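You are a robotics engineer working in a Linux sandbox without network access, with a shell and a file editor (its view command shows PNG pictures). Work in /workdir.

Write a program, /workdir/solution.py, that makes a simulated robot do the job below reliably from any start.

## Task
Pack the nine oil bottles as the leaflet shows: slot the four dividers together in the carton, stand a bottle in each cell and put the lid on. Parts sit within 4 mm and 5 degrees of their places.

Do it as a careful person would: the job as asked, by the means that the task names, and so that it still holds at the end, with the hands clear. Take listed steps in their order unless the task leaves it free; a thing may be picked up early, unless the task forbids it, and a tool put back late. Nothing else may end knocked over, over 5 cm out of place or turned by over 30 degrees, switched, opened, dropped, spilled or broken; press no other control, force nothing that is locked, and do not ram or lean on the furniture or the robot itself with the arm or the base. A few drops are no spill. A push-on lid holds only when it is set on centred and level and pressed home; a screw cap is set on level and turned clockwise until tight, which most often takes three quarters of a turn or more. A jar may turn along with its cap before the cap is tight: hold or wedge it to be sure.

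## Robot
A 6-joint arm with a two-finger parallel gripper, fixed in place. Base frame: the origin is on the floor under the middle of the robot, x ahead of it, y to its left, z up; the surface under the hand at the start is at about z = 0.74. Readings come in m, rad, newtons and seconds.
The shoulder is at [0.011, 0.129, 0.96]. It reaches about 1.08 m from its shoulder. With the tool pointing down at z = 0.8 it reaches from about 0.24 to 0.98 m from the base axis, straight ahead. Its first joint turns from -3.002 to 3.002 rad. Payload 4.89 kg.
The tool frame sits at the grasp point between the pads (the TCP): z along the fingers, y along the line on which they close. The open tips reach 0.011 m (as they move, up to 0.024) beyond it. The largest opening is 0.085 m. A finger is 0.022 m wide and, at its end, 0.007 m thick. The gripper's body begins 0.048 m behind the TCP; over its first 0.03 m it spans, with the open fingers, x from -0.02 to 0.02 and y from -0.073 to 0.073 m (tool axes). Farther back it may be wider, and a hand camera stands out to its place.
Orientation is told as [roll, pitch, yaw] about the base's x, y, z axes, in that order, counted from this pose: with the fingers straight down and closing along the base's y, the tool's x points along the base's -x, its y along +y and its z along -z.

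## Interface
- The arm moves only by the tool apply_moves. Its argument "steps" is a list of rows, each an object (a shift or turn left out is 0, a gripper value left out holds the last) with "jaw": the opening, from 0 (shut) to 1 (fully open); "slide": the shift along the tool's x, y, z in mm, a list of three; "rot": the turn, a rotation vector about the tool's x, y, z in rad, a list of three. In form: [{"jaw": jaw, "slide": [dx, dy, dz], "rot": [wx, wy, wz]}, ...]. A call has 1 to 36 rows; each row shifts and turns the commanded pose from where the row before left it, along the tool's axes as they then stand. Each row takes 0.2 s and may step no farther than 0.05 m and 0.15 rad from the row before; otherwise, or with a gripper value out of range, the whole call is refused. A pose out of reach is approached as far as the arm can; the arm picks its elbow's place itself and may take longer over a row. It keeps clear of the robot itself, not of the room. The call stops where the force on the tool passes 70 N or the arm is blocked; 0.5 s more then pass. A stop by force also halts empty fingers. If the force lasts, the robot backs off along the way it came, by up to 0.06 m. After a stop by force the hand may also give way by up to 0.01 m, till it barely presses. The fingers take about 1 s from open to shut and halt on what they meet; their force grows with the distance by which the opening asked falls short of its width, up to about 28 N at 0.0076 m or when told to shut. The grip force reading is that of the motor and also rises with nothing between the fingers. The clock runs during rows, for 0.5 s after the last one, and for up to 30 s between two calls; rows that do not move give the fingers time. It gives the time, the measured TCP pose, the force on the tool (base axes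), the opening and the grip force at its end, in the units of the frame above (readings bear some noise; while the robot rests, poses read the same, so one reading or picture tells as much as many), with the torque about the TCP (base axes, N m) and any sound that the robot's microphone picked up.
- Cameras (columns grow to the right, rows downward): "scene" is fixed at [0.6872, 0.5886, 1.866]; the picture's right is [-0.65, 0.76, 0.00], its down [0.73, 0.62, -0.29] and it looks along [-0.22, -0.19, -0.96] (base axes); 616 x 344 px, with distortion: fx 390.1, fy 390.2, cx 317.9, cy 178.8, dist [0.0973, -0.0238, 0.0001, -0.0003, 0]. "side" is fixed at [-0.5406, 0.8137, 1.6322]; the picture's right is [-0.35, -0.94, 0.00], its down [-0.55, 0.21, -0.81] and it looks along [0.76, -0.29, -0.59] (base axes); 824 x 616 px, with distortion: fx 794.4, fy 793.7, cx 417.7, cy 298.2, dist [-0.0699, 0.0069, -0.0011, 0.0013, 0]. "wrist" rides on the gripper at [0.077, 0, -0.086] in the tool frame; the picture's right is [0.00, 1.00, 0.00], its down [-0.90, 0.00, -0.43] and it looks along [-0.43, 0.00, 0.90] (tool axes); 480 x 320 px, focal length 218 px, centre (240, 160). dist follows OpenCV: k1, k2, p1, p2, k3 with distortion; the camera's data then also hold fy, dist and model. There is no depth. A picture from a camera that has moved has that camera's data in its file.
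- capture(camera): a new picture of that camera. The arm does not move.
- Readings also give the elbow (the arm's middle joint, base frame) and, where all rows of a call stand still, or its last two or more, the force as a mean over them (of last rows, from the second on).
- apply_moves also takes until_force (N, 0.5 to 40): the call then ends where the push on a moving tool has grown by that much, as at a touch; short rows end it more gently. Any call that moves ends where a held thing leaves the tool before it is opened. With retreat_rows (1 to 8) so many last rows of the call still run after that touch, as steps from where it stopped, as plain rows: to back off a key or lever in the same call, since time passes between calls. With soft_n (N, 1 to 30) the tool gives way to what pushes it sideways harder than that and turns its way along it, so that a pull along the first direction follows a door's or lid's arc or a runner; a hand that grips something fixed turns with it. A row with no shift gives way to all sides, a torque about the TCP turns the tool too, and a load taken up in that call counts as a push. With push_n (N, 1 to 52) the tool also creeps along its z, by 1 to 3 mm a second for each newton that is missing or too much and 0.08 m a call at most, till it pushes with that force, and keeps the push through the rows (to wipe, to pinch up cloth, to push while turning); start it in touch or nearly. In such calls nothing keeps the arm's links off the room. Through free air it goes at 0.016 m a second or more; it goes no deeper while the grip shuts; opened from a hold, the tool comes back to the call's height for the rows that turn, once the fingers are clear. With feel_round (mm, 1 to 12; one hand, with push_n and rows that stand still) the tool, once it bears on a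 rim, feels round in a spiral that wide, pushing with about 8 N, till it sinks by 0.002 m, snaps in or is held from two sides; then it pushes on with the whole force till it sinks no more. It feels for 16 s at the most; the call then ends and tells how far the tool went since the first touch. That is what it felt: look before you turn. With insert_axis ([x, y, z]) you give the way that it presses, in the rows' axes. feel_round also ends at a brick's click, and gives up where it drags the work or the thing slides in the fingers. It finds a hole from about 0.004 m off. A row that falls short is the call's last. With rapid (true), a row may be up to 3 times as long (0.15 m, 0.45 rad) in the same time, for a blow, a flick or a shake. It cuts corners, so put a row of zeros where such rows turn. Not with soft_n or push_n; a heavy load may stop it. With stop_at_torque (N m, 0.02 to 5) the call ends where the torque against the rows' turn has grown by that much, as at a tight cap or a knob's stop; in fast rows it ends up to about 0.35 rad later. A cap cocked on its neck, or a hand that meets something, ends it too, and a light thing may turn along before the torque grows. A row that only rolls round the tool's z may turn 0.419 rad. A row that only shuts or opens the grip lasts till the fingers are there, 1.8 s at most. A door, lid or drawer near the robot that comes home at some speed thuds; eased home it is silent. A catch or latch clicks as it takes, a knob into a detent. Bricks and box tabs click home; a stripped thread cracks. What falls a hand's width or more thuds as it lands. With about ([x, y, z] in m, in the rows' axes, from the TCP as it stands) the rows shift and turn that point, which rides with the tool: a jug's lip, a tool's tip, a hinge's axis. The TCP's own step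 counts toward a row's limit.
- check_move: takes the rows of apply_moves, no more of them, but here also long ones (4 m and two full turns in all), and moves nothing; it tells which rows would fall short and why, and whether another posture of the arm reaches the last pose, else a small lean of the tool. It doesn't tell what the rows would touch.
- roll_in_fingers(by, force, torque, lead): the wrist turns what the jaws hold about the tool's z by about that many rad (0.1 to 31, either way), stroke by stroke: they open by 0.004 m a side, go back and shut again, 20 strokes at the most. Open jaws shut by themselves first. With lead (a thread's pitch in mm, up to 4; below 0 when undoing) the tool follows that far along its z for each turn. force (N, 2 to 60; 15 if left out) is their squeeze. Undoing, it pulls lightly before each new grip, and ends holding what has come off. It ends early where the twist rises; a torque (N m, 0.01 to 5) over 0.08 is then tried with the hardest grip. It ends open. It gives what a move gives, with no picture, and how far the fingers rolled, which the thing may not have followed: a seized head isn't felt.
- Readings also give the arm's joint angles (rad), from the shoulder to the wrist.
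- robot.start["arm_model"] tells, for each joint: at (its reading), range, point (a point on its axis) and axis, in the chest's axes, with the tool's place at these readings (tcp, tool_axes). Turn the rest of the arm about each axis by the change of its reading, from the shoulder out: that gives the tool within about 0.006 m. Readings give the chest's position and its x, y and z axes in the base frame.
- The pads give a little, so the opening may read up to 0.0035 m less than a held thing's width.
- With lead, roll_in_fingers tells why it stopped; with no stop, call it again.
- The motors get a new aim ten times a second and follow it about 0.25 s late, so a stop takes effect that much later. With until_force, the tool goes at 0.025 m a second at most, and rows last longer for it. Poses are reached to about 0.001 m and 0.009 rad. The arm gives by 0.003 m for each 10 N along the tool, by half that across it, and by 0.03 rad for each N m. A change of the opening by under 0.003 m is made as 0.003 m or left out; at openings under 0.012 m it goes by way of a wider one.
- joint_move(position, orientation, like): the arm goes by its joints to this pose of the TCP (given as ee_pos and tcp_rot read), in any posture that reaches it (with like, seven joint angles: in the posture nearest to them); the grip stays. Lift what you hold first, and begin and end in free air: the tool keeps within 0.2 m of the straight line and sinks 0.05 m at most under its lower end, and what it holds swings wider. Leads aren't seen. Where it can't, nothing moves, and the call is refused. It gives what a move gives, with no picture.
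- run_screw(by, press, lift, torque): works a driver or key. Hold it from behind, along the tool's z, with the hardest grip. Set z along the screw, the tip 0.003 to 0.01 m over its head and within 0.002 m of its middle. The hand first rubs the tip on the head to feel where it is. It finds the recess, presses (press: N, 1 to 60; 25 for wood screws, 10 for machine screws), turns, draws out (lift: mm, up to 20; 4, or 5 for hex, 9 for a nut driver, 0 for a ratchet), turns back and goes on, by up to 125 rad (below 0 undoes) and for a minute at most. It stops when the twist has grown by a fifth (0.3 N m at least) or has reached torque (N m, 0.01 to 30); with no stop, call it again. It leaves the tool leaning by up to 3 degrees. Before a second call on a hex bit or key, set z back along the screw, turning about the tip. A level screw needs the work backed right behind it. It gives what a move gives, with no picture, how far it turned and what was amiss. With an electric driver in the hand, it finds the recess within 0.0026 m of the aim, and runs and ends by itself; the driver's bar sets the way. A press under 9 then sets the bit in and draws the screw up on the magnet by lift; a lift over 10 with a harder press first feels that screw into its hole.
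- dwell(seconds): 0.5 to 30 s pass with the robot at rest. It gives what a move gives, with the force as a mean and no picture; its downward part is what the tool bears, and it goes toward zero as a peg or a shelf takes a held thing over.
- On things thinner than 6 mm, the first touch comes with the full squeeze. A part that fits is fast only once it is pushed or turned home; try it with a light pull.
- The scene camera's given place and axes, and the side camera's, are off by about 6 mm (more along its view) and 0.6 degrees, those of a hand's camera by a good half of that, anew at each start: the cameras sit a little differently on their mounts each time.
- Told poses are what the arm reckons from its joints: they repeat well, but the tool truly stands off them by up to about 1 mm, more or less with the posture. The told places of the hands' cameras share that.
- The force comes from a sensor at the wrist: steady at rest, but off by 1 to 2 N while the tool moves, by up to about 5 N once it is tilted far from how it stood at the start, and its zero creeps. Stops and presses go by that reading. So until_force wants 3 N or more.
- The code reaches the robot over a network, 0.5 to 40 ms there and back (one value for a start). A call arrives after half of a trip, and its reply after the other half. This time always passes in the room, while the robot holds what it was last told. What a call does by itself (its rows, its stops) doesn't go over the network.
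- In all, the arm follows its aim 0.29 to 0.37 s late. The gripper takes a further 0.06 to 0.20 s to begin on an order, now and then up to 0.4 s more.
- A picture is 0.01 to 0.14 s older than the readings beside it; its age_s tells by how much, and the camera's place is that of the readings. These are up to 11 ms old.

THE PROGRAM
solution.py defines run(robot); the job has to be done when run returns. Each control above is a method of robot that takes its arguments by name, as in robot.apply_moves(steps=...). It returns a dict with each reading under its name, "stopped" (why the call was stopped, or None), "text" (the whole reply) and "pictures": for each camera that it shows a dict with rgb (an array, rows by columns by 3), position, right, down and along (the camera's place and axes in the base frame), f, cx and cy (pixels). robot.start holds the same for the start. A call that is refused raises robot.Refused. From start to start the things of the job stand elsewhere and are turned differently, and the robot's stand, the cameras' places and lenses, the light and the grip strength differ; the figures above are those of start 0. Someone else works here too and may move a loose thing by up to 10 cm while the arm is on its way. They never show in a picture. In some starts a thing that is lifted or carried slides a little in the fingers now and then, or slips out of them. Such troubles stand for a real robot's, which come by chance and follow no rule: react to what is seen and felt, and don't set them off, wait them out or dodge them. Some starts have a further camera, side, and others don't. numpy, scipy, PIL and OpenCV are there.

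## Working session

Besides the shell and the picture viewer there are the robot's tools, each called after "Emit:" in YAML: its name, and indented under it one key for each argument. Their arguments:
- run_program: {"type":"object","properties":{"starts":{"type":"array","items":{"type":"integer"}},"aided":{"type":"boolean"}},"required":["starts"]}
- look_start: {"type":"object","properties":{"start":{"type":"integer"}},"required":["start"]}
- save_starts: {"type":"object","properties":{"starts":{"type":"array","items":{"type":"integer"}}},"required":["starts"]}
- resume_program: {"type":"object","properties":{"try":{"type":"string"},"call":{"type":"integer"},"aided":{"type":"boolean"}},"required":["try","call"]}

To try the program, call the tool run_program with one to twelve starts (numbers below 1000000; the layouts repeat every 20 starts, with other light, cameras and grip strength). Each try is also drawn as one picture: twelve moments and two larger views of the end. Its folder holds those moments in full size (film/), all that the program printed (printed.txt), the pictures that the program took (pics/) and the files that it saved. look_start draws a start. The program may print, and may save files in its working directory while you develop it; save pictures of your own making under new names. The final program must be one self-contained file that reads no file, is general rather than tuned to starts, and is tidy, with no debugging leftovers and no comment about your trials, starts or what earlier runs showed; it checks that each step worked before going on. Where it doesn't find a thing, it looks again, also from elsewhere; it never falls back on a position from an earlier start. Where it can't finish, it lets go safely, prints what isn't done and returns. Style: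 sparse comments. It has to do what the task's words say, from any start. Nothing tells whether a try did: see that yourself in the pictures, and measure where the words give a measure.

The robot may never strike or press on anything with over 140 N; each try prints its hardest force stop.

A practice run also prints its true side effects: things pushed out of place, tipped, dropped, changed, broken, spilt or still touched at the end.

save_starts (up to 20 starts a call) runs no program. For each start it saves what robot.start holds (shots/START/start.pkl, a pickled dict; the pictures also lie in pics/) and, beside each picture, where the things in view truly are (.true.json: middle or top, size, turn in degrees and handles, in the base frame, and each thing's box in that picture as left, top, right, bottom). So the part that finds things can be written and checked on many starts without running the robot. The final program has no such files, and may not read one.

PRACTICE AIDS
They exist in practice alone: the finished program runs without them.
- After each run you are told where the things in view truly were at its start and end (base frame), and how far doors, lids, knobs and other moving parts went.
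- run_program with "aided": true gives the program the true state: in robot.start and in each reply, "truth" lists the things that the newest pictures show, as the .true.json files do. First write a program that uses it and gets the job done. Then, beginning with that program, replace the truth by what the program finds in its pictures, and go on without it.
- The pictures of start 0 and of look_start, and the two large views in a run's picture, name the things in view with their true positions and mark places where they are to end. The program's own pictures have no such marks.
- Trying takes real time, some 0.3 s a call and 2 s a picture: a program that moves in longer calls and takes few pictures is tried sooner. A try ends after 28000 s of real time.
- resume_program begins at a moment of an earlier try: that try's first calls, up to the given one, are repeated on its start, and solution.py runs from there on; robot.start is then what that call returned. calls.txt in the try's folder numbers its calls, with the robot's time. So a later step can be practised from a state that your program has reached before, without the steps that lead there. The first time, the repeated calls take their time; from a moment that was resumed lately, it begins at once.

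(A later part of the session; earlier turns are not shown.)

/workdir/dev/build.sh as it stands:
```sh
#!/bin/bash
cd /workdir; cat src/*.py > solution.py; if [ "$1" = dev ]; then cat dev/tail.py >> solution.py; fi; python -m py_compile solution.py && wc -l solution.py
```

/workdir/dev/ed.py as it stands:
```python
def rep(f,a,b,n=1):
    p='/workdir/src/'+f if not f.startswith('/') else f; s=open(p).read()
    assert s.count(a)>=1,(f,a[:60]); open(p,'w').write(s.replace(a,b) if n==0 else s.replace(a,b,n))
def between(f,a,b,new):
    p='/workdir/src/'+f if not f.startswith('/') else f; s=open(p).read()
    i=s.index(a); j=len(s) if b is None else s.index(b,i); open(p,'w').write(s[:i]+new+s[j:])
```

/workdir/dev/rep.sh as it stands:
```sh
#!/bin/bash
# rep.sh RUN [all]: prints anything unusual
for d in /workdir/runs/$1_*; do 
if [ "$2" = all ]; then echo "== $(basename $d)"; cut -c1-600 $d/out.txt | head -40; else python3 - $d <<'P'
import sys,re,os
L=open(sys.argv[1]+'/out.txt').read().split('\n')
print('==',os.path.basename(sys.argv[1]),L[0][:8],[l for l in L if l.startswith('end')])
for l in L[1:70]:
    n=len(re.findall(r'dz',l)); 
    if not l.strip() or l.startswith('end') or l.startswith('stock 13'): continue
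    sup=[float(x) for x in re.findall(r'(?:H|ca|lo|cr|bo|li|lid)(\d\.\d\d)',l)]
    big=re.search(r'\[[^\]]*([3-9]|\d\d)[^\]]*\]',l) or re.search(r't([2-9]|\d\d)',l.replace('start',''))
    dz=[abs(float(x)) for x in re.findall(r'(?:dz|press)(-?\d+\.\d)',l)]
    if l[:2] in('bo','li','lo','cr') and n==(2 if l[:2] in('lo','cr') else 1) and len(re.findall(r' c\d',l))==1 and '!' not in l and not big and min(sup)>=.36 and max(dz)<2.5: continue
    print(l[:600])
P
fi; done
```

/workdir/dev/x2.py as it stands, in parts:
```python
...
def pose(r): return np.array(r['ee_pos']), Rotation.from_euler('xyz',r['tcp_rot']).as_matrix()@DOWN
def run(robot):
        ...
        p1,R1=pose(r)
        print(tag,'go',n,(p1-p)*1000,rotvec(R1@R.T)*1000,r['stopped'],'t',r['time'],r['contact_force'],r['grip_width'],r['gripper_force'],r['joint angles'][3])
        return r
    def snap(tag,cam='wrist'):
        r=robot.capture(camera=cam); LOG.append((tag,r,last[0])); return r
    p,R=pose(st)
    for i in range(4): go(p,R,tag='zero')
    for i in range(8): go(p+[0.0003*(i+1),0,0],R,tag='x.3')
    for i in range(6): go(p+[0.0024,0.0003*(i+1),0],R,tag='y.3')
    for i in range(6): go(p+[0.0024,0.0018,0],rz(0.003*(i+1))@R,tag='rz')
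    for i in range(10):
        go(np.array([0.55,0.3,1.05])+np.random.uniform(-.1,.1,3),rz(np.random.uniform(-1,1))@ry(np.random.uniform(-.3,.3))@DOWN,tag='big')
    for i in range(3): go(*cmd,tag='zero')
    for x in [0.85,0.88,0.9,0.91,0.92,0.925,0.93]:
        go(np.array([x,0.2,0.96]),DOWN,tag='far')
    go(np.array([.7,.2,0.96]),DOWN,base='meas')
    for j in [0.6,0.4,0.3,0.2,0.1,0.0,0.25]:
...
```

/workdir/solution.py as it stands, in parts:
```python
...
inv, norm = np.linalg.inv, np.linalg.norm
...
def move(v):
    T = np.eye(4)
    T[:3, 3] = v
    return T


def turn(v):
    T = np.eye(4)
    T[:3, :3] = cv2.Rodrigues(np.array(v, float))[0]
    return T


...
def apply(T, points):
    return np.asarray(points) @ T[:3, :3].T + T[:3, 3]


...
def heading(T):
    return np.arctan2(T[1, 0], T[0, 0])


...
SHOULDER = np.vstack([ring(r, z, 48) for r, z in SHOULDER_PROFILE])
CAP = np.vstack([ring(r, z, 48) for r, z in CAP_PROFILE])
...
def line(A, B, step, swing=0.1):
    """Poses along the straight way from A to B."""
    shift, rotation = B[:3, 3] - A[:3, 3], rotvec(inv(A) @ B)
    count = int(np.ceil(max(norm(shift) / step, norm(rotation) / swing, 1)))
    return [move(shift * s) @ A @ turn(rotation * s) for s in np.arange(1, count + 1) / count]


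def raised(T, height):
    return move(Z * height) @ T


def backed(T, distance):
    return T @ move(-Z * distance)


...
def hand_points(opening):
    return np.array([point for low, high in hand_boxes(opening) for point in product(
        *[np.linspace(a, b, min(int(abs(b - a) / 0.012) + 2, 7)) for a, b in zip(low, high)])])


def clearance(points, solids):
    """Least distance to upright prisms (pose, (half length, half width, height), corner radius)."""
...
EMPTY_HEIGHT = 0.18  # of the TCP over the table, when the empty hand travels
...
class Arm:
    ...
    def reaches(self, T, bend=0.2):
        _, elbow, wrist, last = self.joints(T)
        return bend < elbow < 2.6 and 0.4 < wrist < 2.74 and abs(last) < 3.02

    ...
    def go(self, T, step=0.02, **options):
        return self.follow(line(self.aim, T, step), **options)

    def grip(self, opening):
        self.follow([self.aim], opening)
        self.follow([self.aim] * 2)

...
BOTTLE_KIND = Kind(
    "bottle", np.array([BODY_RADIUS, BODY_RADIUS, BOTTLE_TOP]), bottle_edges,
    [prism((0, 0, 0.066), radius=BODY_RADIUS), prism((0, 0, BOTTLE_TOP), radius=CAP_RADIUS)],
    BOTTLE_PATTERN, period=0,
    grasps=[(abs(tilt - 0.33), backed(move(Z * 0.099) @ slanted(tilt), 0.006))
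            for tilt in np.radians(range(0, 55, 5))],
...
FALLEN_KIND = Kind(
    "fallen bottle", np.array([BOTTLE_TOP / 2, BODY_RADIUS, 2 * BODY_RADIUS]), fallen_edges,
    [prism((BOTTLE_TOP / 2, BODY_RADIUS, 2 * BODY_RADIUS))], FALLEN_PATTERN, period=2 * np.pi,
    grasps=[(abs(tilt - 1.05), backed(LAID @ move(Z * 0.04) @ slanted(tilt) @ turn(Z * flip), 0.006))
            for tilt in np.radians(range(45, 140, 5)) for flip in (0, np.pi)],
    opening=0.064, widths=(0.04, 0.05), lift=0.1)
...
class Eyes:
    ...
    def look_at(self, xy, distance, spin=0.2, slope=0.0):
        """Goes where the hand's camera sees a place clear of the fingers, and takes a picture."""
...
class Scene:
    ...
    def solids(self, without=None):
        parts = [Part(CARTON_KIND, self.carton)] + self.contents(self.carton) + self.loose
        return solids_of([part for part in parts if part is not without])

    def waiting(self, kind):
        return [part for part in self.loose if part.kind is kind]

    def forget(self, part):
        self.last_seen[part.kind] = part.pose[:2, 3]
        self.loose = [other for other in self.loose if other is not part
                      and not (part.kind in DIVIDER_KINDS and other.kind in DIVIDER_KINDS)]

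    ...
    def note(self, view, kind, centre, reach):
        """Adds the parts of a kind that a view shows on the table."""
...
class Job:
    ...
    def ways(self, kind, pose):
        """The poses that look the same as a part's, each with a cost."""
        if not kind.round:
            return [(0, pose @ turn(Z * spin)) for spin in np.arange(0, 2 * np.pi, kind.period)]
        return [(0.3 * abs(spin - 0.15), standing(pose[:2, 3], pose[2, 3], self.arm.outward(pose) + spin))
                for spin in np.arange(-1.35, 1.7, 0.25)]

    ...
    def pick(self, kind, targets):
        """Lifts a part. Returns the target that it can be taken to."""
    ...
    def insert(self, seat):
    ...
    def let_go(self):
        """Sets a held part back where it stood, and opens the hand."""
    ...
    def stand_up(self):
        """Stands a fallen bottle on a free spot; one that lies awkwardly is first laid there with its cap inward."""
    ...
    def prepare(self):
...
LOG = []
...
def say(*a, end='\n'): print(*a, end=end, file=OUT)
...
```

```bash
cd /workdir && cat src/70_job.py
```

```text
# ---------------------------------------------------------------- the job

HOVER = 0.08
OFFSETS = 0.0015 * np.array([(0, 0, 0), (0, 0, 0), (0, 1, 0), (0, -1, 0), (1, 0, 0), (-1, 0, 0), (0, 2, 0), (0, -2, 0)])
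Plan = namedtuple("Plan", "cost grasp source target")


class Job:
    def __init__(self, robot):
        self.robot = robot
        self.arm = Arm(robot)
        self.eyes = Eyes(robot, self.arm)
        self.scene = Scene(self.arm, self.eyes)
        self.steps = DIVIDER_STEPS + BOTTLE_STEPS + [LID_STEP]
        self.placed = Counter()  # how often each step has been done
        self.part = None  # the part in the hand, as it stood
        self.gripped = self.held = None  # its pose in the tool's frame, at first and now

    @property
    def todo(self):
        return [step for step in self.steps if step not in self.scene.packed]

    # ------------------------------------------------------------ planning

    def ways(self, kind, pose):
        """The poses that look the same as a part's, each with a cost."""
        if not kind.round:
            return [(0, pose @ turn(Z * spin)) for spin in np.arange(0, 2 * np.pi, kind.period)]
        return [(0.3 * abs(spin - 0.15), standing(pose[:2, 3], pose[2, 3], self.arm.outward(pose) + spin))
                for spin in np.arange(-1.35, 1.7, 0.25)]

    def best_way(self, kind, ways, grasp, solids):
        """The cheapest way that the arm reaches with room for the open hand, as (cost, pose)."""
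        best = (np.inf, None)
        for cost, pose in sorted(ways, key=lambda way: way[0]):
            tool = pose @ grasp
            if cost < best[0] and self.arm.reaches(tool) and self.arm.reaches(raised(tool, kind.lift)):
                hand = apply(tool, hand_points(kind.opening))
                room = min(clearance(hand, [solid for solid in solids if apart(solid[0], tool) < 0.3]),
                           hand[:, 2].min() - self.eyes.table)
                cost += 100 * max(0.01 - room, 0)
                if room > 0.001 and cost < best[0]:
                    best = (cost, pose)
        return best

    def plan(self, kind, grasps, sources, targets, solids):
        best = Plan(np.inf, None, None, None)
        for cost, grasp in sorted(grasps, key=lambda grasp: grasp[0]):
            if cost >= best.cost:
                break
            taking, source = self.best_way(kind, sources, grasp, solids)
            if cost + taking < best.cost:
                leaving, target = self.best_way(kind, targets, grasp, solids)
                if cost + taking + leaving < best.cost:
                    best = Plan(cost + taking + leaving, grasp, source, target)
        return best

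    def choose(self, kind, targets):
        """A part for one of some targets, and how to take it."""
        scene = self.scene
        if not scene.waiting(kind):
            scene.survey({kind: 1})
        if not scene.waiting(kind):
            raise Failed(f"no {kind.name} was found")
        parts = ([part for part in scene.waiting(kind) if apart(part.pose, targets[0][1]) < 0.02]
                 or scene.waiting(kind)[:1 if kind in DIVIDER_KINDS else None])
        plans = [(part, self.plan(kind, kind.grasps, self.ways(kind, part.pose), targets, scene.solids(part)))
                 for part in parts]
        part, plan = min(plans, key=lambda pair: pair[1].cost - self.arm.polar(pair[0].pose)[0])
        if plan.grasp is None:
            scene.forget(part)
            raise Failed(f"no grip takes the {kind.name} to its place")
        return part, plan

    def awkward(self, carton):
        """How many of the open places no easy grip would reach."""
        return sum(not any(self.arm.reaches(raised(pose @ grasp, step.kind.lift), 0.25)
                           for _, pose in self.ways(step.kind, carton @ step.pose)
                           for cost, grasp in step.kind.grasps if cost < 0.3)
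                   for step in self.todo if step is not LID_STEP)

    def draw_carton_in(self):
        """Slides a carton that stands too far off a little closer, by its near wall."""
        arm, scene, kind = self.arm, self.scene, CARTON_KIND
        least, goal = self.awkward(scene.carton), None
        others = solids_of(scene.loose)
        foot = corners(CARTON)[[0, 2, 6, 4, 0]]
        foot = np.vstack([np.linspace(a, b, 15) for a, b in zip(foot, foot[1:])])
        shifts = [(x, y, yaw) for x, y in product(np.arange(-5, 6) * 0.007, repeat=2)
                  for yaw in np.arange(-2, 3) * 0.12 if np.hypot(x, y) < 0.036]
        for x, y, yaw in sorted(shifts, key=lambda s: np.hypot(*s[:2]) + 0.11 * abs(s[2])):
            if not least:
                break
            pose = scene.home @ standing((x, y), 0, yaw)
            count = self.awkward(pose)
            if count < least and clearance(apply(pose, foot), others) > 0.006:
                least, goal = count, pose
        if goal is None:
            return
        walls = [turn(Z * yaw) @ standing((0, y), CARTON[2] + 0.006, flip) @ DOWN for flip in (0, np.pi)
                 for yaw, y in ((0, 0.0825), (0, -0.0825), (np.pi / 2, 0.086), (np.pi / 2, -0.086))]
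        plan = self.plan(kind, [(10 * arm.polar(scene.carton @ wall)[0], wall) for wall in walls],
                         [(0, scene.carton)], [(0, goal)], others + solids_of(scene.contents(scene.carton)))
        if plan.grasp is None:
            return
        arm.travel(raised(scene.carton @ plan.grasp, kind.lift), kind.opening)
        if not arm.go(scene.carton @ plan.grasp, 0.005, until_force=5):
            arm.grip(0)
            if self.grips(kind):
                arm.go(goal @ plan.grasp, 0.003, until_force=20)
                scene.carton = goal
            arm.grip(kind.opening)
        arm.go(raised(arm.aim, kind.lift))
        scene.find_carton(scene.carton[:2, 3], 0.26)

    # ------------------------------------------------------------ handling

    def grips(self, kind):
        return kind.widths[0] < self.arm.opening < kind.widths[1]

    def approach(self, kind, targets):
        """Brings the open fingers round a part. Returns the part and the plan."""
        arm, eyes, scene = self.arm, self.eyes, self.scene
        doubted = None
        for _ in range(5):
            part, plan = self.choose(kind, targets)
            arm.travel(backed(plan.source @ plan.grasp, HOVER), kind.opening)
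            view = eyes.snap()
            pose = eyes.confirm(view, kind, plan.source, 0.4)
            if pose is None:
                scene.forget(part)
            else:
                part.pose = pose
            scene.note(view, BOTTLE_KIND, plan.source[:2, 3], 0.16)
            if pose is None or self.best_way(kind, [(0, pose)], plan.grasp, scene.solids(part))[1] is None:
                continue

            tool = pose @ plan.grasp
            arm.go(backed(tool, HOVER - 0.01))
            if not arm.go(tool, 0.005, until_force=5):
                # A close look may fail on a part that is still there, so it only counts once.
                seen = eyes.confirm(eyes.snap(), kind, pose, spread=BETWEEN_FINGERS)
                if seen is not None and apart(seen, pose) < 0.004 or doubted is not None and apart(doubted, pose) < 0.003:
                    part.pose = pose
                    return part, plan
                doubted = pose
            arm.go(backed(tool, HOVER), 0.01)
        raise Failed(f"the {kind.name} could not be approached")

    def check_hold(self):
        """Looks how the part sits in the fingers. Returns the view, less the part."""
        kind = self.part.kind
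        if not self.grips(kind):
            raise Failed(f"the {kind.name} slipped out of the fingers")
        view = self.eyes.snap()
        held = self.eyes.in_hand(view, kind, self.gripped) if kind in (BOTTLE_KIND, LID_KIND) else None
        if held is not None:
            self.held = held
        self.arm.safe_height = self.eyes.table + max(CARRY_HEIGHT + inv(self.held)[2, 3], EMPTY_HEIGHT)
        return view.without(bodies_of([Part(kind, self.eyes.tool(view) @ self.held)]))

    def pick(self, kind, targets):
        """Lifts a part. Returns the target that it can be taken to."""
        arm = self.arm
        part, plan = self.approach(kind, targets)
        arm.grip(0)
        self.part, self.gripped, self.held = part, inv(plan.grasp), inv(plan.grasp)
        self.scene.loose.remove(part)
        if not self.grips(kind):
            raise Failed(f"the fingers missed the {kind.name}")
        arm.follow(line(arm.aim, raised(arm.aim, 0.02), 0.005)
                   + line(raised(arm.aim, 0.02), raised(arm.aim, kind.lift), 0.015))
        self.check_hold()
        return plan.target

    def hold_over(self, seat, height):
        """Takes the held part to a height over a seat, wherever the carton now is. Returns the seat's place."""
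        arm, scene = self.arm, self.scene
        for _ in range(5):
            place = scene.carton @ seat
            if not arm.reaches(raised(place, height - 0.03) @ inv(self.held), 0.1):
                raise Failed("the carton is out of reach")
            arm.travel(arm.drawn_in(raised(place, height) @ inv(self.held)))
            view = self.check_hold()
            if self.part.kind is not LID_KIND and not scene.see_carton(view):
                scene.find_carton(scene.carton[:2, 3], 0.36)
            elif apart(scene.carton @ seat, place) < 0.008:
                return scene.carton @ seat
        raise Failed("the carton could not be followed")

    def lower(self, place, entry):
        """Lowers the held part until it meets something, and returns how far above its place that is."""
        arm = self.arm
        arm.go(raised(place, (arm.aim @ self.held)[2, 3] - place[2, 3]) @ inv(self.held), 0.004)
        for pose, step in entry:
            if arm.follow(line(arm.aim, place @ pose @ inv(self.held), step, 0.015), until_force=self.part.kind.push):
                break
        return (arm.pose @ self.held)[2, 3] - place[2, 3]

    def back_out(self, height):
        self.arm.go(self.arm.drawn_in(raised(self.arm.aim, height)), 0.005)

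    def square_up(self, seat):
        """Stands the held divider on the carton's wall, which levels it and tells how far down it hangs."""
        arm, across = self.arm, seat[:3, 1] * (CARTON - WALL / 2)

        def cost(wall):
            tool = raised(self.scene.carton @ wall, 0.02) @ inv(self.held)
            twist = arm.joints(tool)[3] - arm.joints(self.scene.carton @ seat @ inv(self.held))[3]
            return not arm.reaches(tool), abs(twist) > 1, arm.polar(tool)[0]

        wall = min((standing(s * across, CARTON[2], heading(seat) + flip) for s in (1, -1) for flip in (0, np.pi)),
                   key=cost)
        for aside in (0, 0.0015, -0.0015):
            place = self.hold_over(wall, 0.04) @ move(Y * aside)
            short = self.lower(place, straight_entry((-0.012, 0.002)))
            if short > -0.0045:
                self.held = inv(self.arm.pose) @ raised(self.arm.pose @ self.held, -short)
                return
            self.back_out(0.04)
        raise Failed("the divider missed the carton's wall")

    def release(self, distance=HOVER):
        self.arm.grip(self.part.kind.opening)
        self.arm.go(backed(self.arm.aim, distance), 0.01)
        self.part, self.arm.safe_height = None, self.eyes.table + EMPTY_HEIGHT

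    def insert(self, seat):
        kind = self.part.kind
        height = FLOOR + kind.lift - seat[2, 3]
        for offset in OFFSETS:
            if kind in DIVIDER_KINDS:
                self.square_up(seat)
            short = self.lower(self.hold_over(seat, height) @ move(offset), kind.entry)
            if short < 0.008 or not self.grips(kind):
                return
            self.back_out(height - short)
            if kind is LID_KIND and short > 0.04:
                break
        if kind in DIVIDER_KINDS:
            self.square_up(seat)
        raise Failed(f"the {kind.name} would not go in")

    def set_down(self, pose):
        arm, tool = self.arm, pose @ inv(self.held)
        arm.travel(arm.drawn_in(raised(tool, self.part.kind.lift)))
        for height, step in ((0.08, 0.005), (0.03, 0.005), (-0.025, 0.0025)):
            if arm.go(raised(tool, height), step, until_force=5):
                break

    def let_go(self):
        """Sets a held part back where it stood, and opens the hand."""
        part, arm = self.part, self.arm
        if part is None:
            return
        if self.grips(part.kind) and (arm.pose @ self.held)[2, 3] > part.pose[2, 3] + 0.005:
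            self.set_down(part.pose)
        self.release(HOVER if arm.pose[2, 3] < self.eyes.table + 0.13 else 0.005)
        self.scene.forget(part)

    def stand_up(self):
        """Stands a fallen bottle on a free spot; one that lies awkwardly is first laid there with its cap inward."""
        scene = self.scene
        spots = sorted(scene.spots, key=lambda spot: abs(self.arm.polar(spot)[0] - 0.65)
                       + 10 * max(0.12 - clearance(spot[None, :3, 3], scene.solids()), 0))[:3]
        targets = [(cost, pose @ inv(LAID)) for spot in spots for cost, pose in self.ways(BOTTLE_KIND, spot)]
        targets += [(3, standing(spot[:2, 3], spot[2, 3], self.arm.polar(spot)[1] + 0.2)) for spot in spots]
        target = self.pick(FALLEN_KIND, targets)
        self.set_down(target)
        self.release()
        scene.last_seen[BOTTLE_KIND] = scene.last_seen[FALLEN_KIND] = target[:2, 3]

    # ------------------------------------------------------------ checking

    def pressed_home(self, step):
        """Presses on a divider with shut fingers. Returns how far its top stays above its place."""
        arm = self.arm
        top = (self.scene.carton @ step.pose)[2, 3] + step.kind.size[2]

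        def tip(tool):
            return apply(tool, hand_points(0))[:, 2].min()

        arm.go(raised(arm.aim, top + 0.012 - tip(arm.aim)), 0.01)
        arm.grip(0)
        arm.go(raised(arm.aim, -0.022), 0.002, until_force=12)
        excess = tip(arm.pose) - top
        arm.go(raised(arm.aim, 0.03), 0.01)
        return excess

    def check_cell(self, view, step):
        """Books a cell as packed, or as still open. Returns whether a bottle stands in it."""
        scene = self.scene
        place = scene.carton @ step.pose
        pose = self.eyes.confirm(view, BOTTLE_KIND, place, edges=cap_edges)
        scene.loose = [part for part in scene.loose if apart(part.pose, place) > 0.02]
        scene.packed = [other for other in scene.packed if other is not step]
        if pose is None:
            return False
        if apart(pose, place) < (0.003 if self.placed[step] < 3 else 0.005):
            scene.packed.append(step)
        else:
            scene.loose.append(Part(BOTTLE_KIND, pose))
        return True

    def take_stock(self):
        """Measures the carton anew and checks every cell."""
        scene = self.scene
        view = scene.find_carton(scene.carton[:2, 3], 0.3)
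        if all(step in scene.packed for step in DIVIDER_STEPS):
            for step in BOTTLE_STEPS:
                self.check_cell(view, step)

    def lid_is_on(self):
        place = self.scene.carton @ LID_STEP.pose
        for spin, slope in ((0.2, 0.0), (1.0, 0.3)):
            view = self.eyes.look_at(place[:2, 3], 0.32, spin, slope)
            result = fit([view], lid_edges, place, (0.01, 0.01, 0.01, 0.05, 0.05, 0.1), (9, 5, 3, 1.5))
            if result.support >= LIKELY and result.pose[2, 3] < place[2, 3] + 0.006 and lean(result.pose) < 0.06:
                return True
        return False

    def pack(self, step):
        """Puts a step's part in. One that does not sit right stays waiting where it is, to be taken again."""
        scene, kind = self.scene, step.kind
        target = self.pick(kind, self.ways(kind, scene.carton @ step.pose))
        self.insert(inv(scene.carton) @ target)
        self.placed[step] += 1
        if kind is BOTTLE_KIND:
            self.release()
            view = self.eyes.snap()
            scene.see_carton(view.without(bodies_of([Part(kind, scene.carton @ step.pose)])), reach=0.01)
            if self.check_cell(view, step) and self.placed[step] < 4:
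                return
        elif kind is LID_KIND:
            self.release(0.04)
            if self.lid_is_on():
                scene.packed.append(step)
        else:
            self.release(0.002)
            excess = self.pressed_home(step)
            if abs(excess) < 0.0035:
                scene.packed.append(step)
            elif excess > 0:
                scene.loose.append(Part(kind, raised(scene.carton @ step.pose, excess)))
        if step not in scene.packed:
            raise Failed(f"the {kind.name} does not sit right")

    # ------------------------------------------------------------ the whole

    def prepare(self):
        arm, scene = self.arm, self.scene
        view = View(self.robot.start["pictures"]["scene"])
        middle = view.pose[:2, 3] + view.pose[:2, 2] * (TABLE - view.pose[2, 3]) / view.pose[2, 2]
        hints = [pose[:2, 3] for pose in self.eyes.candidates(view, CARTON_KIND, middle, 0.35, 1)] + [middle]
        # The hand comes out over the table before it turns.
        open_air = np.r_[arm.base[:2] + 0.55 * unit(hints[0] - arm.base[:2]), TABLE + 0.34]
        arm.go(move(open_air - arm.aim[:3, 3]) @ arm.aim, 0.04)
        scene.calibrate(hints[0])
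        scene.survey({LONG_KIND: 2, BOTTLE_KIND: 9, LID_KIND: 1})
        far_first = sorted(BOTTLE_STEPS, key=lambda step: -arm.polar(scene.carton @ step.pose)[0])
        self.steps = DIVIDER_STEPS + far_first + [LID_STEP]

    def advance(self):
        scene = self.scene
        if self.todo == [LID_STEP]:
            self.take_stock()
        step = self.todo[0]
        if step.kind is BOTTLE_KIND and not scene.waiting(BOTTLE_KIND):
            scene.survey({BOTTLE_KIND: 1})
            if not scene.waiting(BOTTLE_KIND):
                self.stand_up()
                return
        self.draw_carton_in()
        self.pack(step)

    def work(self):
        self.prepare()
        attempts, trouble = Counter(), Failed("a part would not stay in its place")
        while self.todo:
            attempts[len(self.todo)] += 1
            if attempts[len(self.todo)] > 8:
                raise trouble
            try:
                self.advance()
            except Failed as failure:
                trouble = failure
                self.let_go()
                self.take_stock()


def run(robot):
    job = Job(robot)
    try:
        job.work()
        print("Done: the dividers and the nine bottles are in the carton, and the lid is on.")
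    except (Failed, robot.Refused) as trouble:
        with suppress(Failed, robot.Refused):
            job.let_go()
            job.arm.go(job.arm.drawn_in(raised(job.arm.aim, 0.06)))
        left = Counter(step.kind.name for step in job.todo)
        print(f"Stopped: {trouble}. Not packed: " + ", ".join(f"{n} x {name}" for name, n in left.items()))
```

```bash
cd /workdir && dev/build.sh dev && ls runs | tail -3 && du -sh runs && df -h /workdir | tail -1
```

```text
1437 solution.py
016_start72
016_start73
016_start74
3.8G	runs
/dev/vda        252G  5.3G   76G   7% /
```

Emit:
run_program:
  starts: [72,73]
  aided: true

```text
start 72: the program ran to its end; ended at 905 s after 468 calls; force stops 0; side effects: none; picture: runs/017_start72/film.png
truly, at the start (base frame, m): bottle carton middle [0.724, 0.6, 0.776], turned -132.0 degrees; long divider middle [0.722, 0.176, 0.778], turned -41.0 degrees; cross divider middle [0.767, 0.227, 0.778], turned -41.0 degrees; long divider middle [0.744, 0.201, 0.778], turned -41.0 degrees; cross divider middle [0.789, 0.253, 0.778], turned -41.0 degrees; oil bottle middle [0.608, 0.329, 0.794], turned -82.0 degrees; oil bottle middle [0.547, 0.602, 0.794], turned -45.0 degrees; oil bottle middle [0.325, 0.888, 0.794], turned 180.0 degrees; oil bottle middle [0.374, 0.658, 0.794], turned -176.0 degrees; oil bottle middle [0.383, 0.802, 0.794], turned -161.0 degrees; oil bottle middle [0.468, 0.58, 0.794], turned 86.0 degrees; oil bottle middle [0.681, 0.426, 0.794], turned -108.0 degrees; oil bottle middle [0.292, 0.721, 0.794], turned -22.0 degrees; oil bottle middle [0.593, 0.804, 0.794], turned 7.0 degrees; carton lid middle [0.897, 0.389, 0.789], turned 74.0 degrees
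truly, at the end (base frame, m): bottle carton middle [0.724, 0.6, 0.776], turned -125.0 degrees; long divider middle [0.703, 0.617, 0.776], turned -125.0 degrees; cross divider middle [0.741, 0.623, 0.776], turned 144.0 degrees; long divider middle [0.747, 0.585, 0.776], turned -125.0 degrees; cross divider middle [0.709, 0.578, 0.776], turned 145.0 degrees; oil bottle middle [0.648, 0.588, 0.798], turned -110.0 degrees; oil bottle middle [0.77, 0.569, 0.798], turned -54.0 degrees; oil bottle middle [0.756, 0.647, 0.798], turned 106.0 degrees; oil bottle middle [0.738, 0.524, 0.798], turned 157.0 degrees; oil bottle middle [0.712, 0.678, 0.798], turned 131.0 degrees; oil bottle middle [0.693, 0.556, 0.798], turned 29.0 degrees; oil bottle middle [0.68, 0.632, 0.798], turned -140.0 degrees; oil bottle middle [0.724, 0.601, 0.798], turned -94.0 degrees; oil bottle middle [0.801, 0.614, 0.798], turned -10.0 degrees; carton lid middle [0.724, 0.6, 0.835], turned 55.0 degrees; leaflet middle [0.904, 0.734, 0.873], turned -43.0 degrees
Done: the dividers and the nine bottles are in the carton, and the lid is on.

start 73: the program ran to its end; ended at 721 s after 458 calls; force stops 0; side effects: none; picture: runs/017_start73/film.png
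truly, at the start (base frame, m): bottle carton middle [0.674, 0.476, 0.776], turned -53.0 degrees; long divider middle [0.686, 0.178, 0.778], turned -39.0 degrees; cross divider middle [0.729, 0.23, 0.778], turned -39.0 degrees; long divider middle [0.708, 0.204, 0.778], turned -39.0 degrees; cross divider middle [0.751, 0.257, 0.778], turned -39.0 degrees; oil bottle middle [0.478, 0.425, 0.794], turned -131.0 degrees; oil bottle middle [0.273, 0.729, 0.794], turned 127.0 degrees; oil bottle middle [0.337, 0.681, 0.794], turned 111.0 degrees; oil bottle middle [0.546, 0.312, 0.794], turned 107.0 degrees; oil bottle middle [0.476, 0.671, 0.794], turned 54.0 degrees; oil bottle middle [0.495, 0.749, 0.794], turned -40.0 degrees; oil bottle middle [0.475, 0.554, 0.794], turned 131.0 degrees; oil bottle middle [0.37, 0.489, 0.794], turned 74.0 degrees; oil bottle middle [0.597, 0.634, 0.794], turned -82.0 degrees; carton lid middle [0.973, 0.325, 0.789], turned -44.0 degrees
truly, at the end (base frame, m): bottle carton middle [0.676, 0.482, 0.776], turned -54.0 degrees; long divider middle [0.654, 0.466, 0.776], turned 126.0 degrees; cross divider middle [0.659, 0.504, 0.776], turned 36.0 degrees; long divider middle [0.698, 0.499, 0.776], turned 126.0 degrees; cross divider middle [0.692, 0.46, 0.776], turned -144.0 degrees; oil bottle middle [0.6, 0.493, 0.798], turned -134.0 degrees; oil bottle middle [0.644, 0.527, 0.798], turned 95.0 degrees; oil bottle middle [0.708, 0.437, 0.798], turned 78.0 degrees; oil bottle middle [0.633, 0.45, 0.798], turned 142.0 degrees; oil bottle middle [0.72, 0.514, 0.798], turned 76.0 degrees; oil bottle middle [0.752, 0.469, 0.798], turned -67.0 degrees; oil bottle middle [0.677, 0.481, 0.798], turned 145.0 degrees; oil bottle middle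 [0.664, 0.404, 0.798], turned 51.0 degrees; oil bottle middle [0.688, 0.559, 0.798], turned -90.0 degrees; carton lid middle [0.676, 0.482, 0.835], turned -54.0 degrees; divider stand middle [0.718, 0.216, 0.752], turned -40.0 degrees
Done: the dividers and the nine bottles are in the carton, and the lid is on.
```

```bash
cd /workdir && dev/rep.sh 017
```

```text
== 017_start72 cal0.89  ['end 905.3 cpu 13']
bo6@41/253 c0.2/20 bo0.95[ 1  0 -1] bo0.87[ 1  0 -1] H0.74[ 1  0 -1] H0.91d[ 1  0 -3][ 2  0 -3] ca0.98[0 0 0] dz-2.8 ca0.97[0 0 0] bo0.90[0 1 0] 
bo9@56/332 c0.2/20 bo0.98[ 0  0 -1] bo0.81[ 1  1 -1] H0.79[ 1  0 -1] H0.88[ 2  0 -3] ca0.99[0 1 0] dz-2.3 ca0.89[0 0 0] bo0.95[0 0 0] 
li13@77/443 c0.4/15 li0.91[1 0 0] li0.76[1 0 0] H0.90[ 0  0 -1] H0.82[ 1  0 -2]t1 dz4.8 lid0.93 True 
== 017_start73 cal0.95  ['end 720.6 cpu 11']
cr2@20/112 c0.1/5 cr0.78[0 0 0] cr1.00[0 0 0] H[-2  0  1] H[-1  0  5]t1 ca1.00[ 0 -1  1] dz4.5 H[-2  0  0]t1 ca0.96[1 0 0] dz0.4 press-0.5 
cr3@25/151 c0.0/10 cr1.00[1 0 0] cr0.96[0 0 0] H[1 0 0] H[0 0 4]t1 ca0.89[1 0 0] dz3.6 H[0 0 0] ca0.81[0 0 0] dz0.2 press-0.6 
bo4@30/189 c0.0/20 bo1.00[ 1 -1 -1] bo0.96[ 1 -1  0]   <call 199 STOP stopped in row 10: the held thing left the tool; the commanded pose is now the measured one [0.4928, 0.747, 0.93] 0.0 [] >
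  FAILED the bottle slipped out of the fingers pic 32 call 199
stock 4 
bo7@48/280 c0.0/20 bo1.00[ 1  0 -1] bo0.90[ 1 -1 -1] H0.79[ 1 -1 -2] H0.82d[0 0 3][ 1  0 -1] ca0.97[ 0  1 -1] dz0.2 ca0.94[0 1 0] bo1.00[1 1 0] 
```

View /workdir/runs/017_start73/film.png

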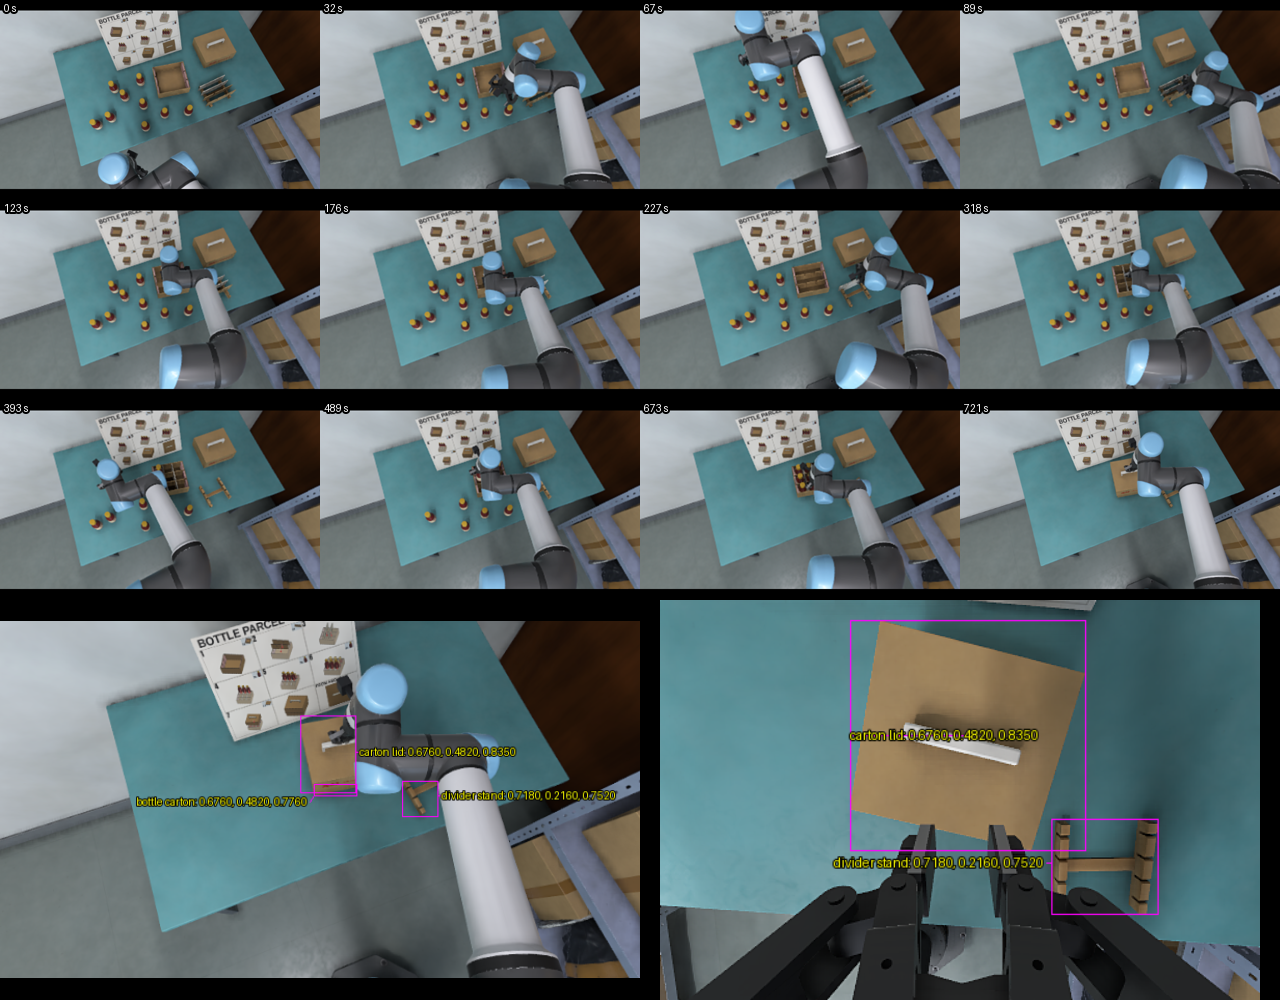

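```bash
cd /workdir && cat > dev/tail_topple.py <<'E'

# ---- topple test
def work(s):
    rng = np.random.default_rng(int(s.robot.start['pictures']['scene']['position'][0] * 1e6) % 1000)
    s.prepare()
    arm, scene = s.arm, s.scene
    for i in range(5):
        try:
            parts = scene.waiting(BOTTLE_KIND); part = parts[rng.integers(len(parts))]
            SPY.step = 'topple'; say(f'\ntopple@{len(LOG)}/{SPY.n}', part.pose[:2, 3] * 1000, end=' ')
            s.pick(BOTTLE_KIND, s.ways(BOTTLE_KIND, part.pose))
            for _ in range(50):
                a = rng.uniform(0, 6.28)
                P = move(s.part.pose[:3, 3] + Z * 0.03) @ turn(0.55 * np.array([np.cos(a), np.sin(a), 0])) @ turn(Z * heading(arm.pose @ s.held))
                if arm.reaches(P @ inv(s.held)) and clearance(apply(P @ inv(s.held), hand_points(0.06)), scene.solids()) > 0.005: break
            arm.go(P @ inv(s.held), 0.01); arm.grip(0.06); arm.go(raised(arm.aim, 0.1)); p = s.part; s.part = None
            arm.safe_height = s.eyes.table + EMPTY_HEIGHT; scene.forget(p)
            scene.last_seen[FALLEN_KIND] = p.pose[:2, 3]
            for k in range(4):
                try: s.stand_up()
                except Failed as e:
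                    say('FAILED', e, len(LOG)); s.let_go()
                    if 'no ' in str(e): break
                    continue
                n = len(scene.waiting(BOTTLE_KIND))
                view = s.eyes.look_at(scene.last_seen[BOTTLE_KIND], 0.35); scene.note(view, BOTTLE_KIND, scene.last_seen[BOTTLE_KIND], 0.3)
                say('bottles', n, len(scene.waiting(BOTTLE_KIND)), 'tilts', [t['tilt'] for t in SPY.truth if t['name'] == 'oil bottle' and t['tilt']], end=' ')
                if len(scene.waiting(BOTTLE_KIND)) > n: break
        except Failed as e:
            say('FAILED', e); s.let_go()
Job.work = work
E
dev/build.sh dev && cat dev/tail_topple.py >> solution.py
```

```text
1437 solution.py
```

Emit:
run_program:
  starts: [73,64,65,66]
  aided: true

```text
start 73: the program ran to its end; ended at 328 s after 203 calls; force stops 0; side effects: none; picture: runs/018_start73/film.png
truly, at the start (base frame, m): bottle carton middle [0.674, 0.476, 0.776], turned -53.0 degrees; long divider middle [0.686, 0.178, 0.778], turned -39.0 degrees; cross divider middle [0.729, 0.23, 0.778], turned -39.0 degrees; long divider middle [0.708, 0.204, 0.778], turned -39.0 degrees; cross divider middle [0.751, 0.257, 0.778], turned -39.0 degrees; oil bottle middle [0.478, 0.425, 0.794], turned -131.0 degrees; oil bottle middle [0.273, 0.729, 0.794], turned 127.0 degrees; oil bottle middle [0.337, 0.681, 0.794], turned 111.0 degrees; oil bottle middle [0.546, 0.312, 0.794], turned 107.0 degrees; oil bottle middle [0.476, 0.671, 0.794], turned 54.0 degrees; oil bottle middle [0.495, 0.749, 0.794], turned -40.0 degrees; oil bottle middle [0.475, 0.554, 0.794], turned 131.0 degrees; oil bottle middle [0.37, 0.489, 0.794], turned 74.0 degrees; oil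 bottle middle [0.597, 0.634, 0.794], turned -82.0 degrees; carton lid middle [0.973, 0.325, 0.789], turned -44.0 degrees
truly, at the end (base frame, m): bottle carton middle [0.674, 0.476, 0.776], turned -53.0 degrees; long divider middle [0.686, 0.178, 0.778], turned -39.0 degrees; cross divider middle [0.729, 0.23, 0.778], turned -39.0 degrees; long divider middle [0.708, 0.204, 0.778], turned -39.0 degrees; cross divider middle [0.751, 0.257, 0.778], turned -39.0 degrees; oil bottle middle [0.478, 0.425, 0.794], turned -131.0 degrees; oil bottle middle [0.273, 0.729, 0.794], turned 127.0 degrees; oil bottle middle [0.337, 0.681, 0.794], turned 111.0 degrees; oil bottle middle [0.546, 0.312, 0.794], turned 107.0 degrees; oil bottle middle [0.484, 0.666, 0.794], turned 59.0 degrees; oil bottle middle [0.497, 0.744, 0.794], turned -40.0 degrees; oil bottle middle [0.475, 0.554, 0.794], turned 131.0 degrees; oil bottle middle [0.373, 0.487, 0.794], turned 72.0 degrees; oil bottle middle [0.6, 0.628, 0.794], turned -79.0 degrees; carton lid middle [0.973, 0.325, 0.789], turned -44.0 degrees
Done: the dividers and the nine bottles are in the carton, and the lid is on.

start 64: the program ran to its end; ended at 610 s after 322 calls; force stops 0; side effects: none; picture: runs/018_start64/film.png
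truly, at the start (base frame, m): bottle carton middle [0.765, 0.328, 0.776], turned -44.0 degrees; long divider middle [0.871, 0.02, 0.778], turned -16.0 degrees; cross divider middle [0.89, 0.085, 0.778], turned -16.0 degrees; long divider middle [0.88, 0.053, 0.778], turned -16.0 degrees; cross divider middle [0.899, 0.118, 0.778], turned -16.0 degrees; oil bottle middle [0.484, 0.432, 0.794], turned -3.0 degrees; oil bottle middle [0.653, 0.622, 0.794], turned -146.0 degrees; oil bottle middle [0.523, 0.52, 0.794], turned -119.0 degrees; oil bottle middle [0.861, 0.458, 0.794], turned 153.0 degrees; oil bottle middle [0.704, 0.46, 0.794], turned -139.0 degrees; oil bottle middle [0.571, 0.278, 0.794], turned -26.0 degrees; oil bottle middle [0.613, 0.547, 0.794], turned -92.0 degrees; oil bottle middle [0.769, 0.512, 0.794], turned 135.0 degrees; oil bottle middle [0.459, 0.593, 0.794], turned 140.0 degrees; carton lid middle [1.077, 0.249, 0.789], turned 73.0 degrees
truly, at the end (base frame, m): bottle carton middle [0.765, 0.328, 0.776], turned -44.0 degrees; long divider middle [0.871, 0.02, 0.778], turned -16.0 degrees; cross divider middle [0.89, 0.085, 0.778], turned -16.0 degrees; long divider middle [0.88, 0.053, 0.778], turned -16.0 degrees; cross divider middle [0.899, 0.118, 0.778], turned -16.0 degrees; oil bottle middle [0.476, 0.443, 0.794], turned -6.0 degrees; oil bottle middle [0.653, 0.622, 0.794], turned -146.0 degrees; oil bottle middle [0.523, 0.52, 0.794], turned -119.0 degrees; oil bottle middle [0.861, 0.458, 0.794], turned 153.0 degrees; oil bottle middle [0.716, 0.469, 0.794], turned -140.0 degrees; oil bottle middle [0.57, 0.266, 0.794], turned -24.0 degrees; oil bottle middle [0.613, 0.547, 0.794], turned -92.0 degrees; oil bottle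 middle [0.769, 0.512, 0.794], turned 135.0 degrees; oil bottle middle [0.458, 0.598, 0.794], turned 146.0 degrees; carton lid middle [1.077, 0.249, 0.789], turned 73.0 degrees
Done: the dividers and the nine bottles are in the carton, and the lid is on.

start 65: the program ran to its end; ended at 895 s after 463 calls; force stops 0; side effects: none; picture: runs/018_start65/film.png
truly, at the start (base frame, m): bottle carton middle [0.592, 0.341, 0.776], turned -108.0 degrees; long divider middle [0.75, 0.061, 0.778], turned -18.0 degrees; cross divider middle [0.771, 0.126, 0.778], turned -18.0 degrees; long divider middle [0.761, 0.093, 0.778], turned -18.0 degrees; cross divider middle [0.782, 0.158, 0.778], turned -18.0 degrees; oil bottle middle [0.431, 0.487, 0.794], turned 172.0 degrees; oil bottle middle [0.346, 0.605, 0.794], turned 30.0 degrees; oil bottle middle [0.379, 0.396, 0.794], turned -176.0 degrees; oil bottle middle [0.48, 0.572, 0.794], turned -13.0 degrees; oil bottle middle [0.618, 0.592, 0.794], turned 45.0 degrees; oil bottle middle [0.539, 0.652, 0.794], turned 166.0 degrees; oil bottle middle [0.73, 0.458, 0.794], turned -116.0 degrees; oil bottle middle [0.563, 0.793, 0.794], turned 75.0 degrees; oil bottle middle [0.237, 0.608, 0.794], turned 99.0 degrees; carton lid middle [0.966, 0.274, 0.789], turned -118.0 degrees
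truly, at the end (base frame, m): bottle carton middle [0.592, 0.341, 0.776], turned -108.0 degrees; long divider middle [0.75, 0.061, 0.778], turned -18.0 degrees; cross divider middle [0.771, 0.126, 0.778], turned -18.0 degrees; long divider middle [0.761, 0.093, 0.778], turned -18.0 degrees; cross divider middle [0.782, 0.158, 0.778], turned -18.0 degrees; oil bottle middle [0.431, 0.487, 0.794], turned 172.0 degrees; oil bottle middle [0.346, 0.605, 0.794], turned 30.0 degrees; oil bottle middle [0.384, 0.402, 0.794], turned -177.0 degrees; oil bottle middle [0.469, 0.585, 0.794], turned -10.0 degrees; oil bottle middle [0.618, 0.592, 0.794], turned 45.0 degrees; oil bottle middle [0.537, 0.652, 0.794], turned 163.0 degrees; oil bottle middle [0.73, 0.458, 0.794], turned -116.0 degrees; oil bottle middle [0.565, 0.797, 0.794], turned 76.0 degrees; oil bottle middle [0.245, 0.617, 0.794], turned 93.0 degrees; carton lid middle [0.966, 0.274, 0.789], turned -118.0 degrees
Done: the dividers and the nine bottles are in the carton, and the lid is on.

start 66: the program ran to its end; ended at 261 s after 155 calls; force stops 0; side effects: none; picture: runs/018_start66/film.png
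truly, at the start (base frame, m): bottle carton middle [0.725, 0.295, 0.776], turned -145.0 degrees; long divider middle [0.745, 0.008, 0.778], turned -48.0 degrees; cross divider middle [0.796, 0.054, 0.778], turned -48.0 degrees; long divider middle [0.771, 0.031, 0.778], turned -48.0 degrees; cross divider middle [0.821, 0.076, 0.778], turned -48.0 degrees; oil bottle middle [0.445, 0.631, 0.794], turned 50.0 degrees; oil bottle middle [0.484, 0.303, 0.794], turned -148.0 degrees; oil bottle middle [0.437, 0.401, 0.794], turned 105.0 degrees; oil bottle middle [0.344, 0.438, 0.794], turned -159.0 degrees; oil bottle middle [0.479, 0.477, 0.794], turned -144.0 degrees; oil bottle middle [0.401, 0.517, 0.794], turned -117.0 degrees; oil bottle middle [0.591, 0.518, 0.794], turned 44.0 degrees; oil bottle middle [0.622, 0.577, 0.794], turned 135.0 degrees; oil bottle middle [0.523, 0.559, 0.794], turned 99.0 degrees; carton lid middle [1.048, 0.264, 0.789], turned -51.0 degrees
truly, at the end (base frame, m): bottle carton middle [0.725, 0.295, 0.776], turned -145.0 degrees; long divider middle [0.745, 0.008, 0.778], turned -48.0 degrees; cross divider middle [0.796, 0.054, 0.778], turned -48.0 degrees; long divider middle [0.771, 0.031, 0.778], turned -48.0 degrees; cross divider middle [0.821, 0.076, 0.778], turned -48.0 degrees; oil bottle middle [0.445, 0.631, 0.794], turned 50.0 degrees; oil bottle middle [0.472, 0.309, 0.794], turned -149.0 degrees; oil bottle middle [0.437, 0.401, 0.794], turned 105.0 degrees; oil bottle middle [0.352, 0.444, 0.794], turned -161.0 degrees; oil bottle middle [0.473, 0.488, 0.794], turned -140.0 degrees; oil bottle middle [0.401, 0.517, 0.794], turned -117.0 degrees; oil bottle middle [0.591, 0.512, 0.794], turned 46.0 degrees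; oil bottle middle [0.617, 0.59, 0.794], turned 138.0 degrees; oil bottle middle [0.523, 0.559, 0.794], turned 99.0 degrees; carton lid middle [1.048, 0.264, 0.789], turned -51.0 degrees; divider stand middle [0.783, 0.042, 0.752], turned -48.0 degrees
Done: the dividers and the nine bottles are in the carton, and the lid is on.
```

```bash
cd /workdir && python - <<'E'
import sys; sys.path.insert(0,'dev')
from ed import rep
rep('dev/tail_topple.py', "P = move(s.part.pose[:3, 3] + Z * 0.03) @ turn(0.55 * np.array([np.cos(a), np.sin(a), 0])) @ turn(Z * heading(arm.pose @ s.held))",
 "P = move(s.part.pose[:3, 3] + Z * 0.04) @ turn(1.25 * np.array([np.cos(a), np.sin(a), 0])) @ turn(Z * heading(arm.pose @ s.held))")
rep('dev/tail_topple.py', "if arm.reaches(P @ inv(s.held)) and clearance(apply(P @ inv(s.held), hand_points(0.06)), scene.solids()) > 0.005: break\n            arm.go(P @ inv(s.held), 0.01); arm.grip(0.06); arm.go(raised(arm.aim, 0.1));",
 """T = P @ inv(s.held); h = np.r_[apply(T, hand_points(0.06)), apply(P, np.r_[CAP, SHOULDER]), apply(backed(T, 0.15), hand_points(0.06))]
                if all(arm.reaches(Q) for Q in line(arm.aim, raised(T, 0.13), 0.02) + [T]) and h[:, 2].min() > s.eyes.table + 0.008 and clearance(h, scene.solids()) > 0.01: break
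            else:
                say('no way'); s.let_go(); continue
            arm.go(raised(T, 0.13), 0.02); arm.go(T, 0.01, until_force=5); arm.grip(0.06); arm.go(raised(arm.aim, 0.16)); arm.go(raised(P @ turn(-1.25 * inv(P)[:3, :3] @ np.array([np.cos(a), np.sin(a), 0])) @ inv(s.held), 0.13));""")
rep('dev/tail_topple.py', "range(50)", "range(200)")
rep('dev/tail_topple.py', "range(5):", "range(6):")
E
dev/build.sh dev && cat dev/tail_topple.py >> solution.py; rm -rf runs/00*/pics runs/01[0-3]*/pics
```

```text
1437 solution.pyTraceback (most recent call last):
  File "<stdin>", line 3, in <module>
  File "/workdir/dev/ed.py", line 2, in rep
    p='/workdir/src/'+f if not f.startswith('/') else f; s=open(p).read()
                                                           ~~~~^^^
FileNotFoundError: [Errno 2] No such file or directory: '/workdir/src/dev/tail_topple.py'
```

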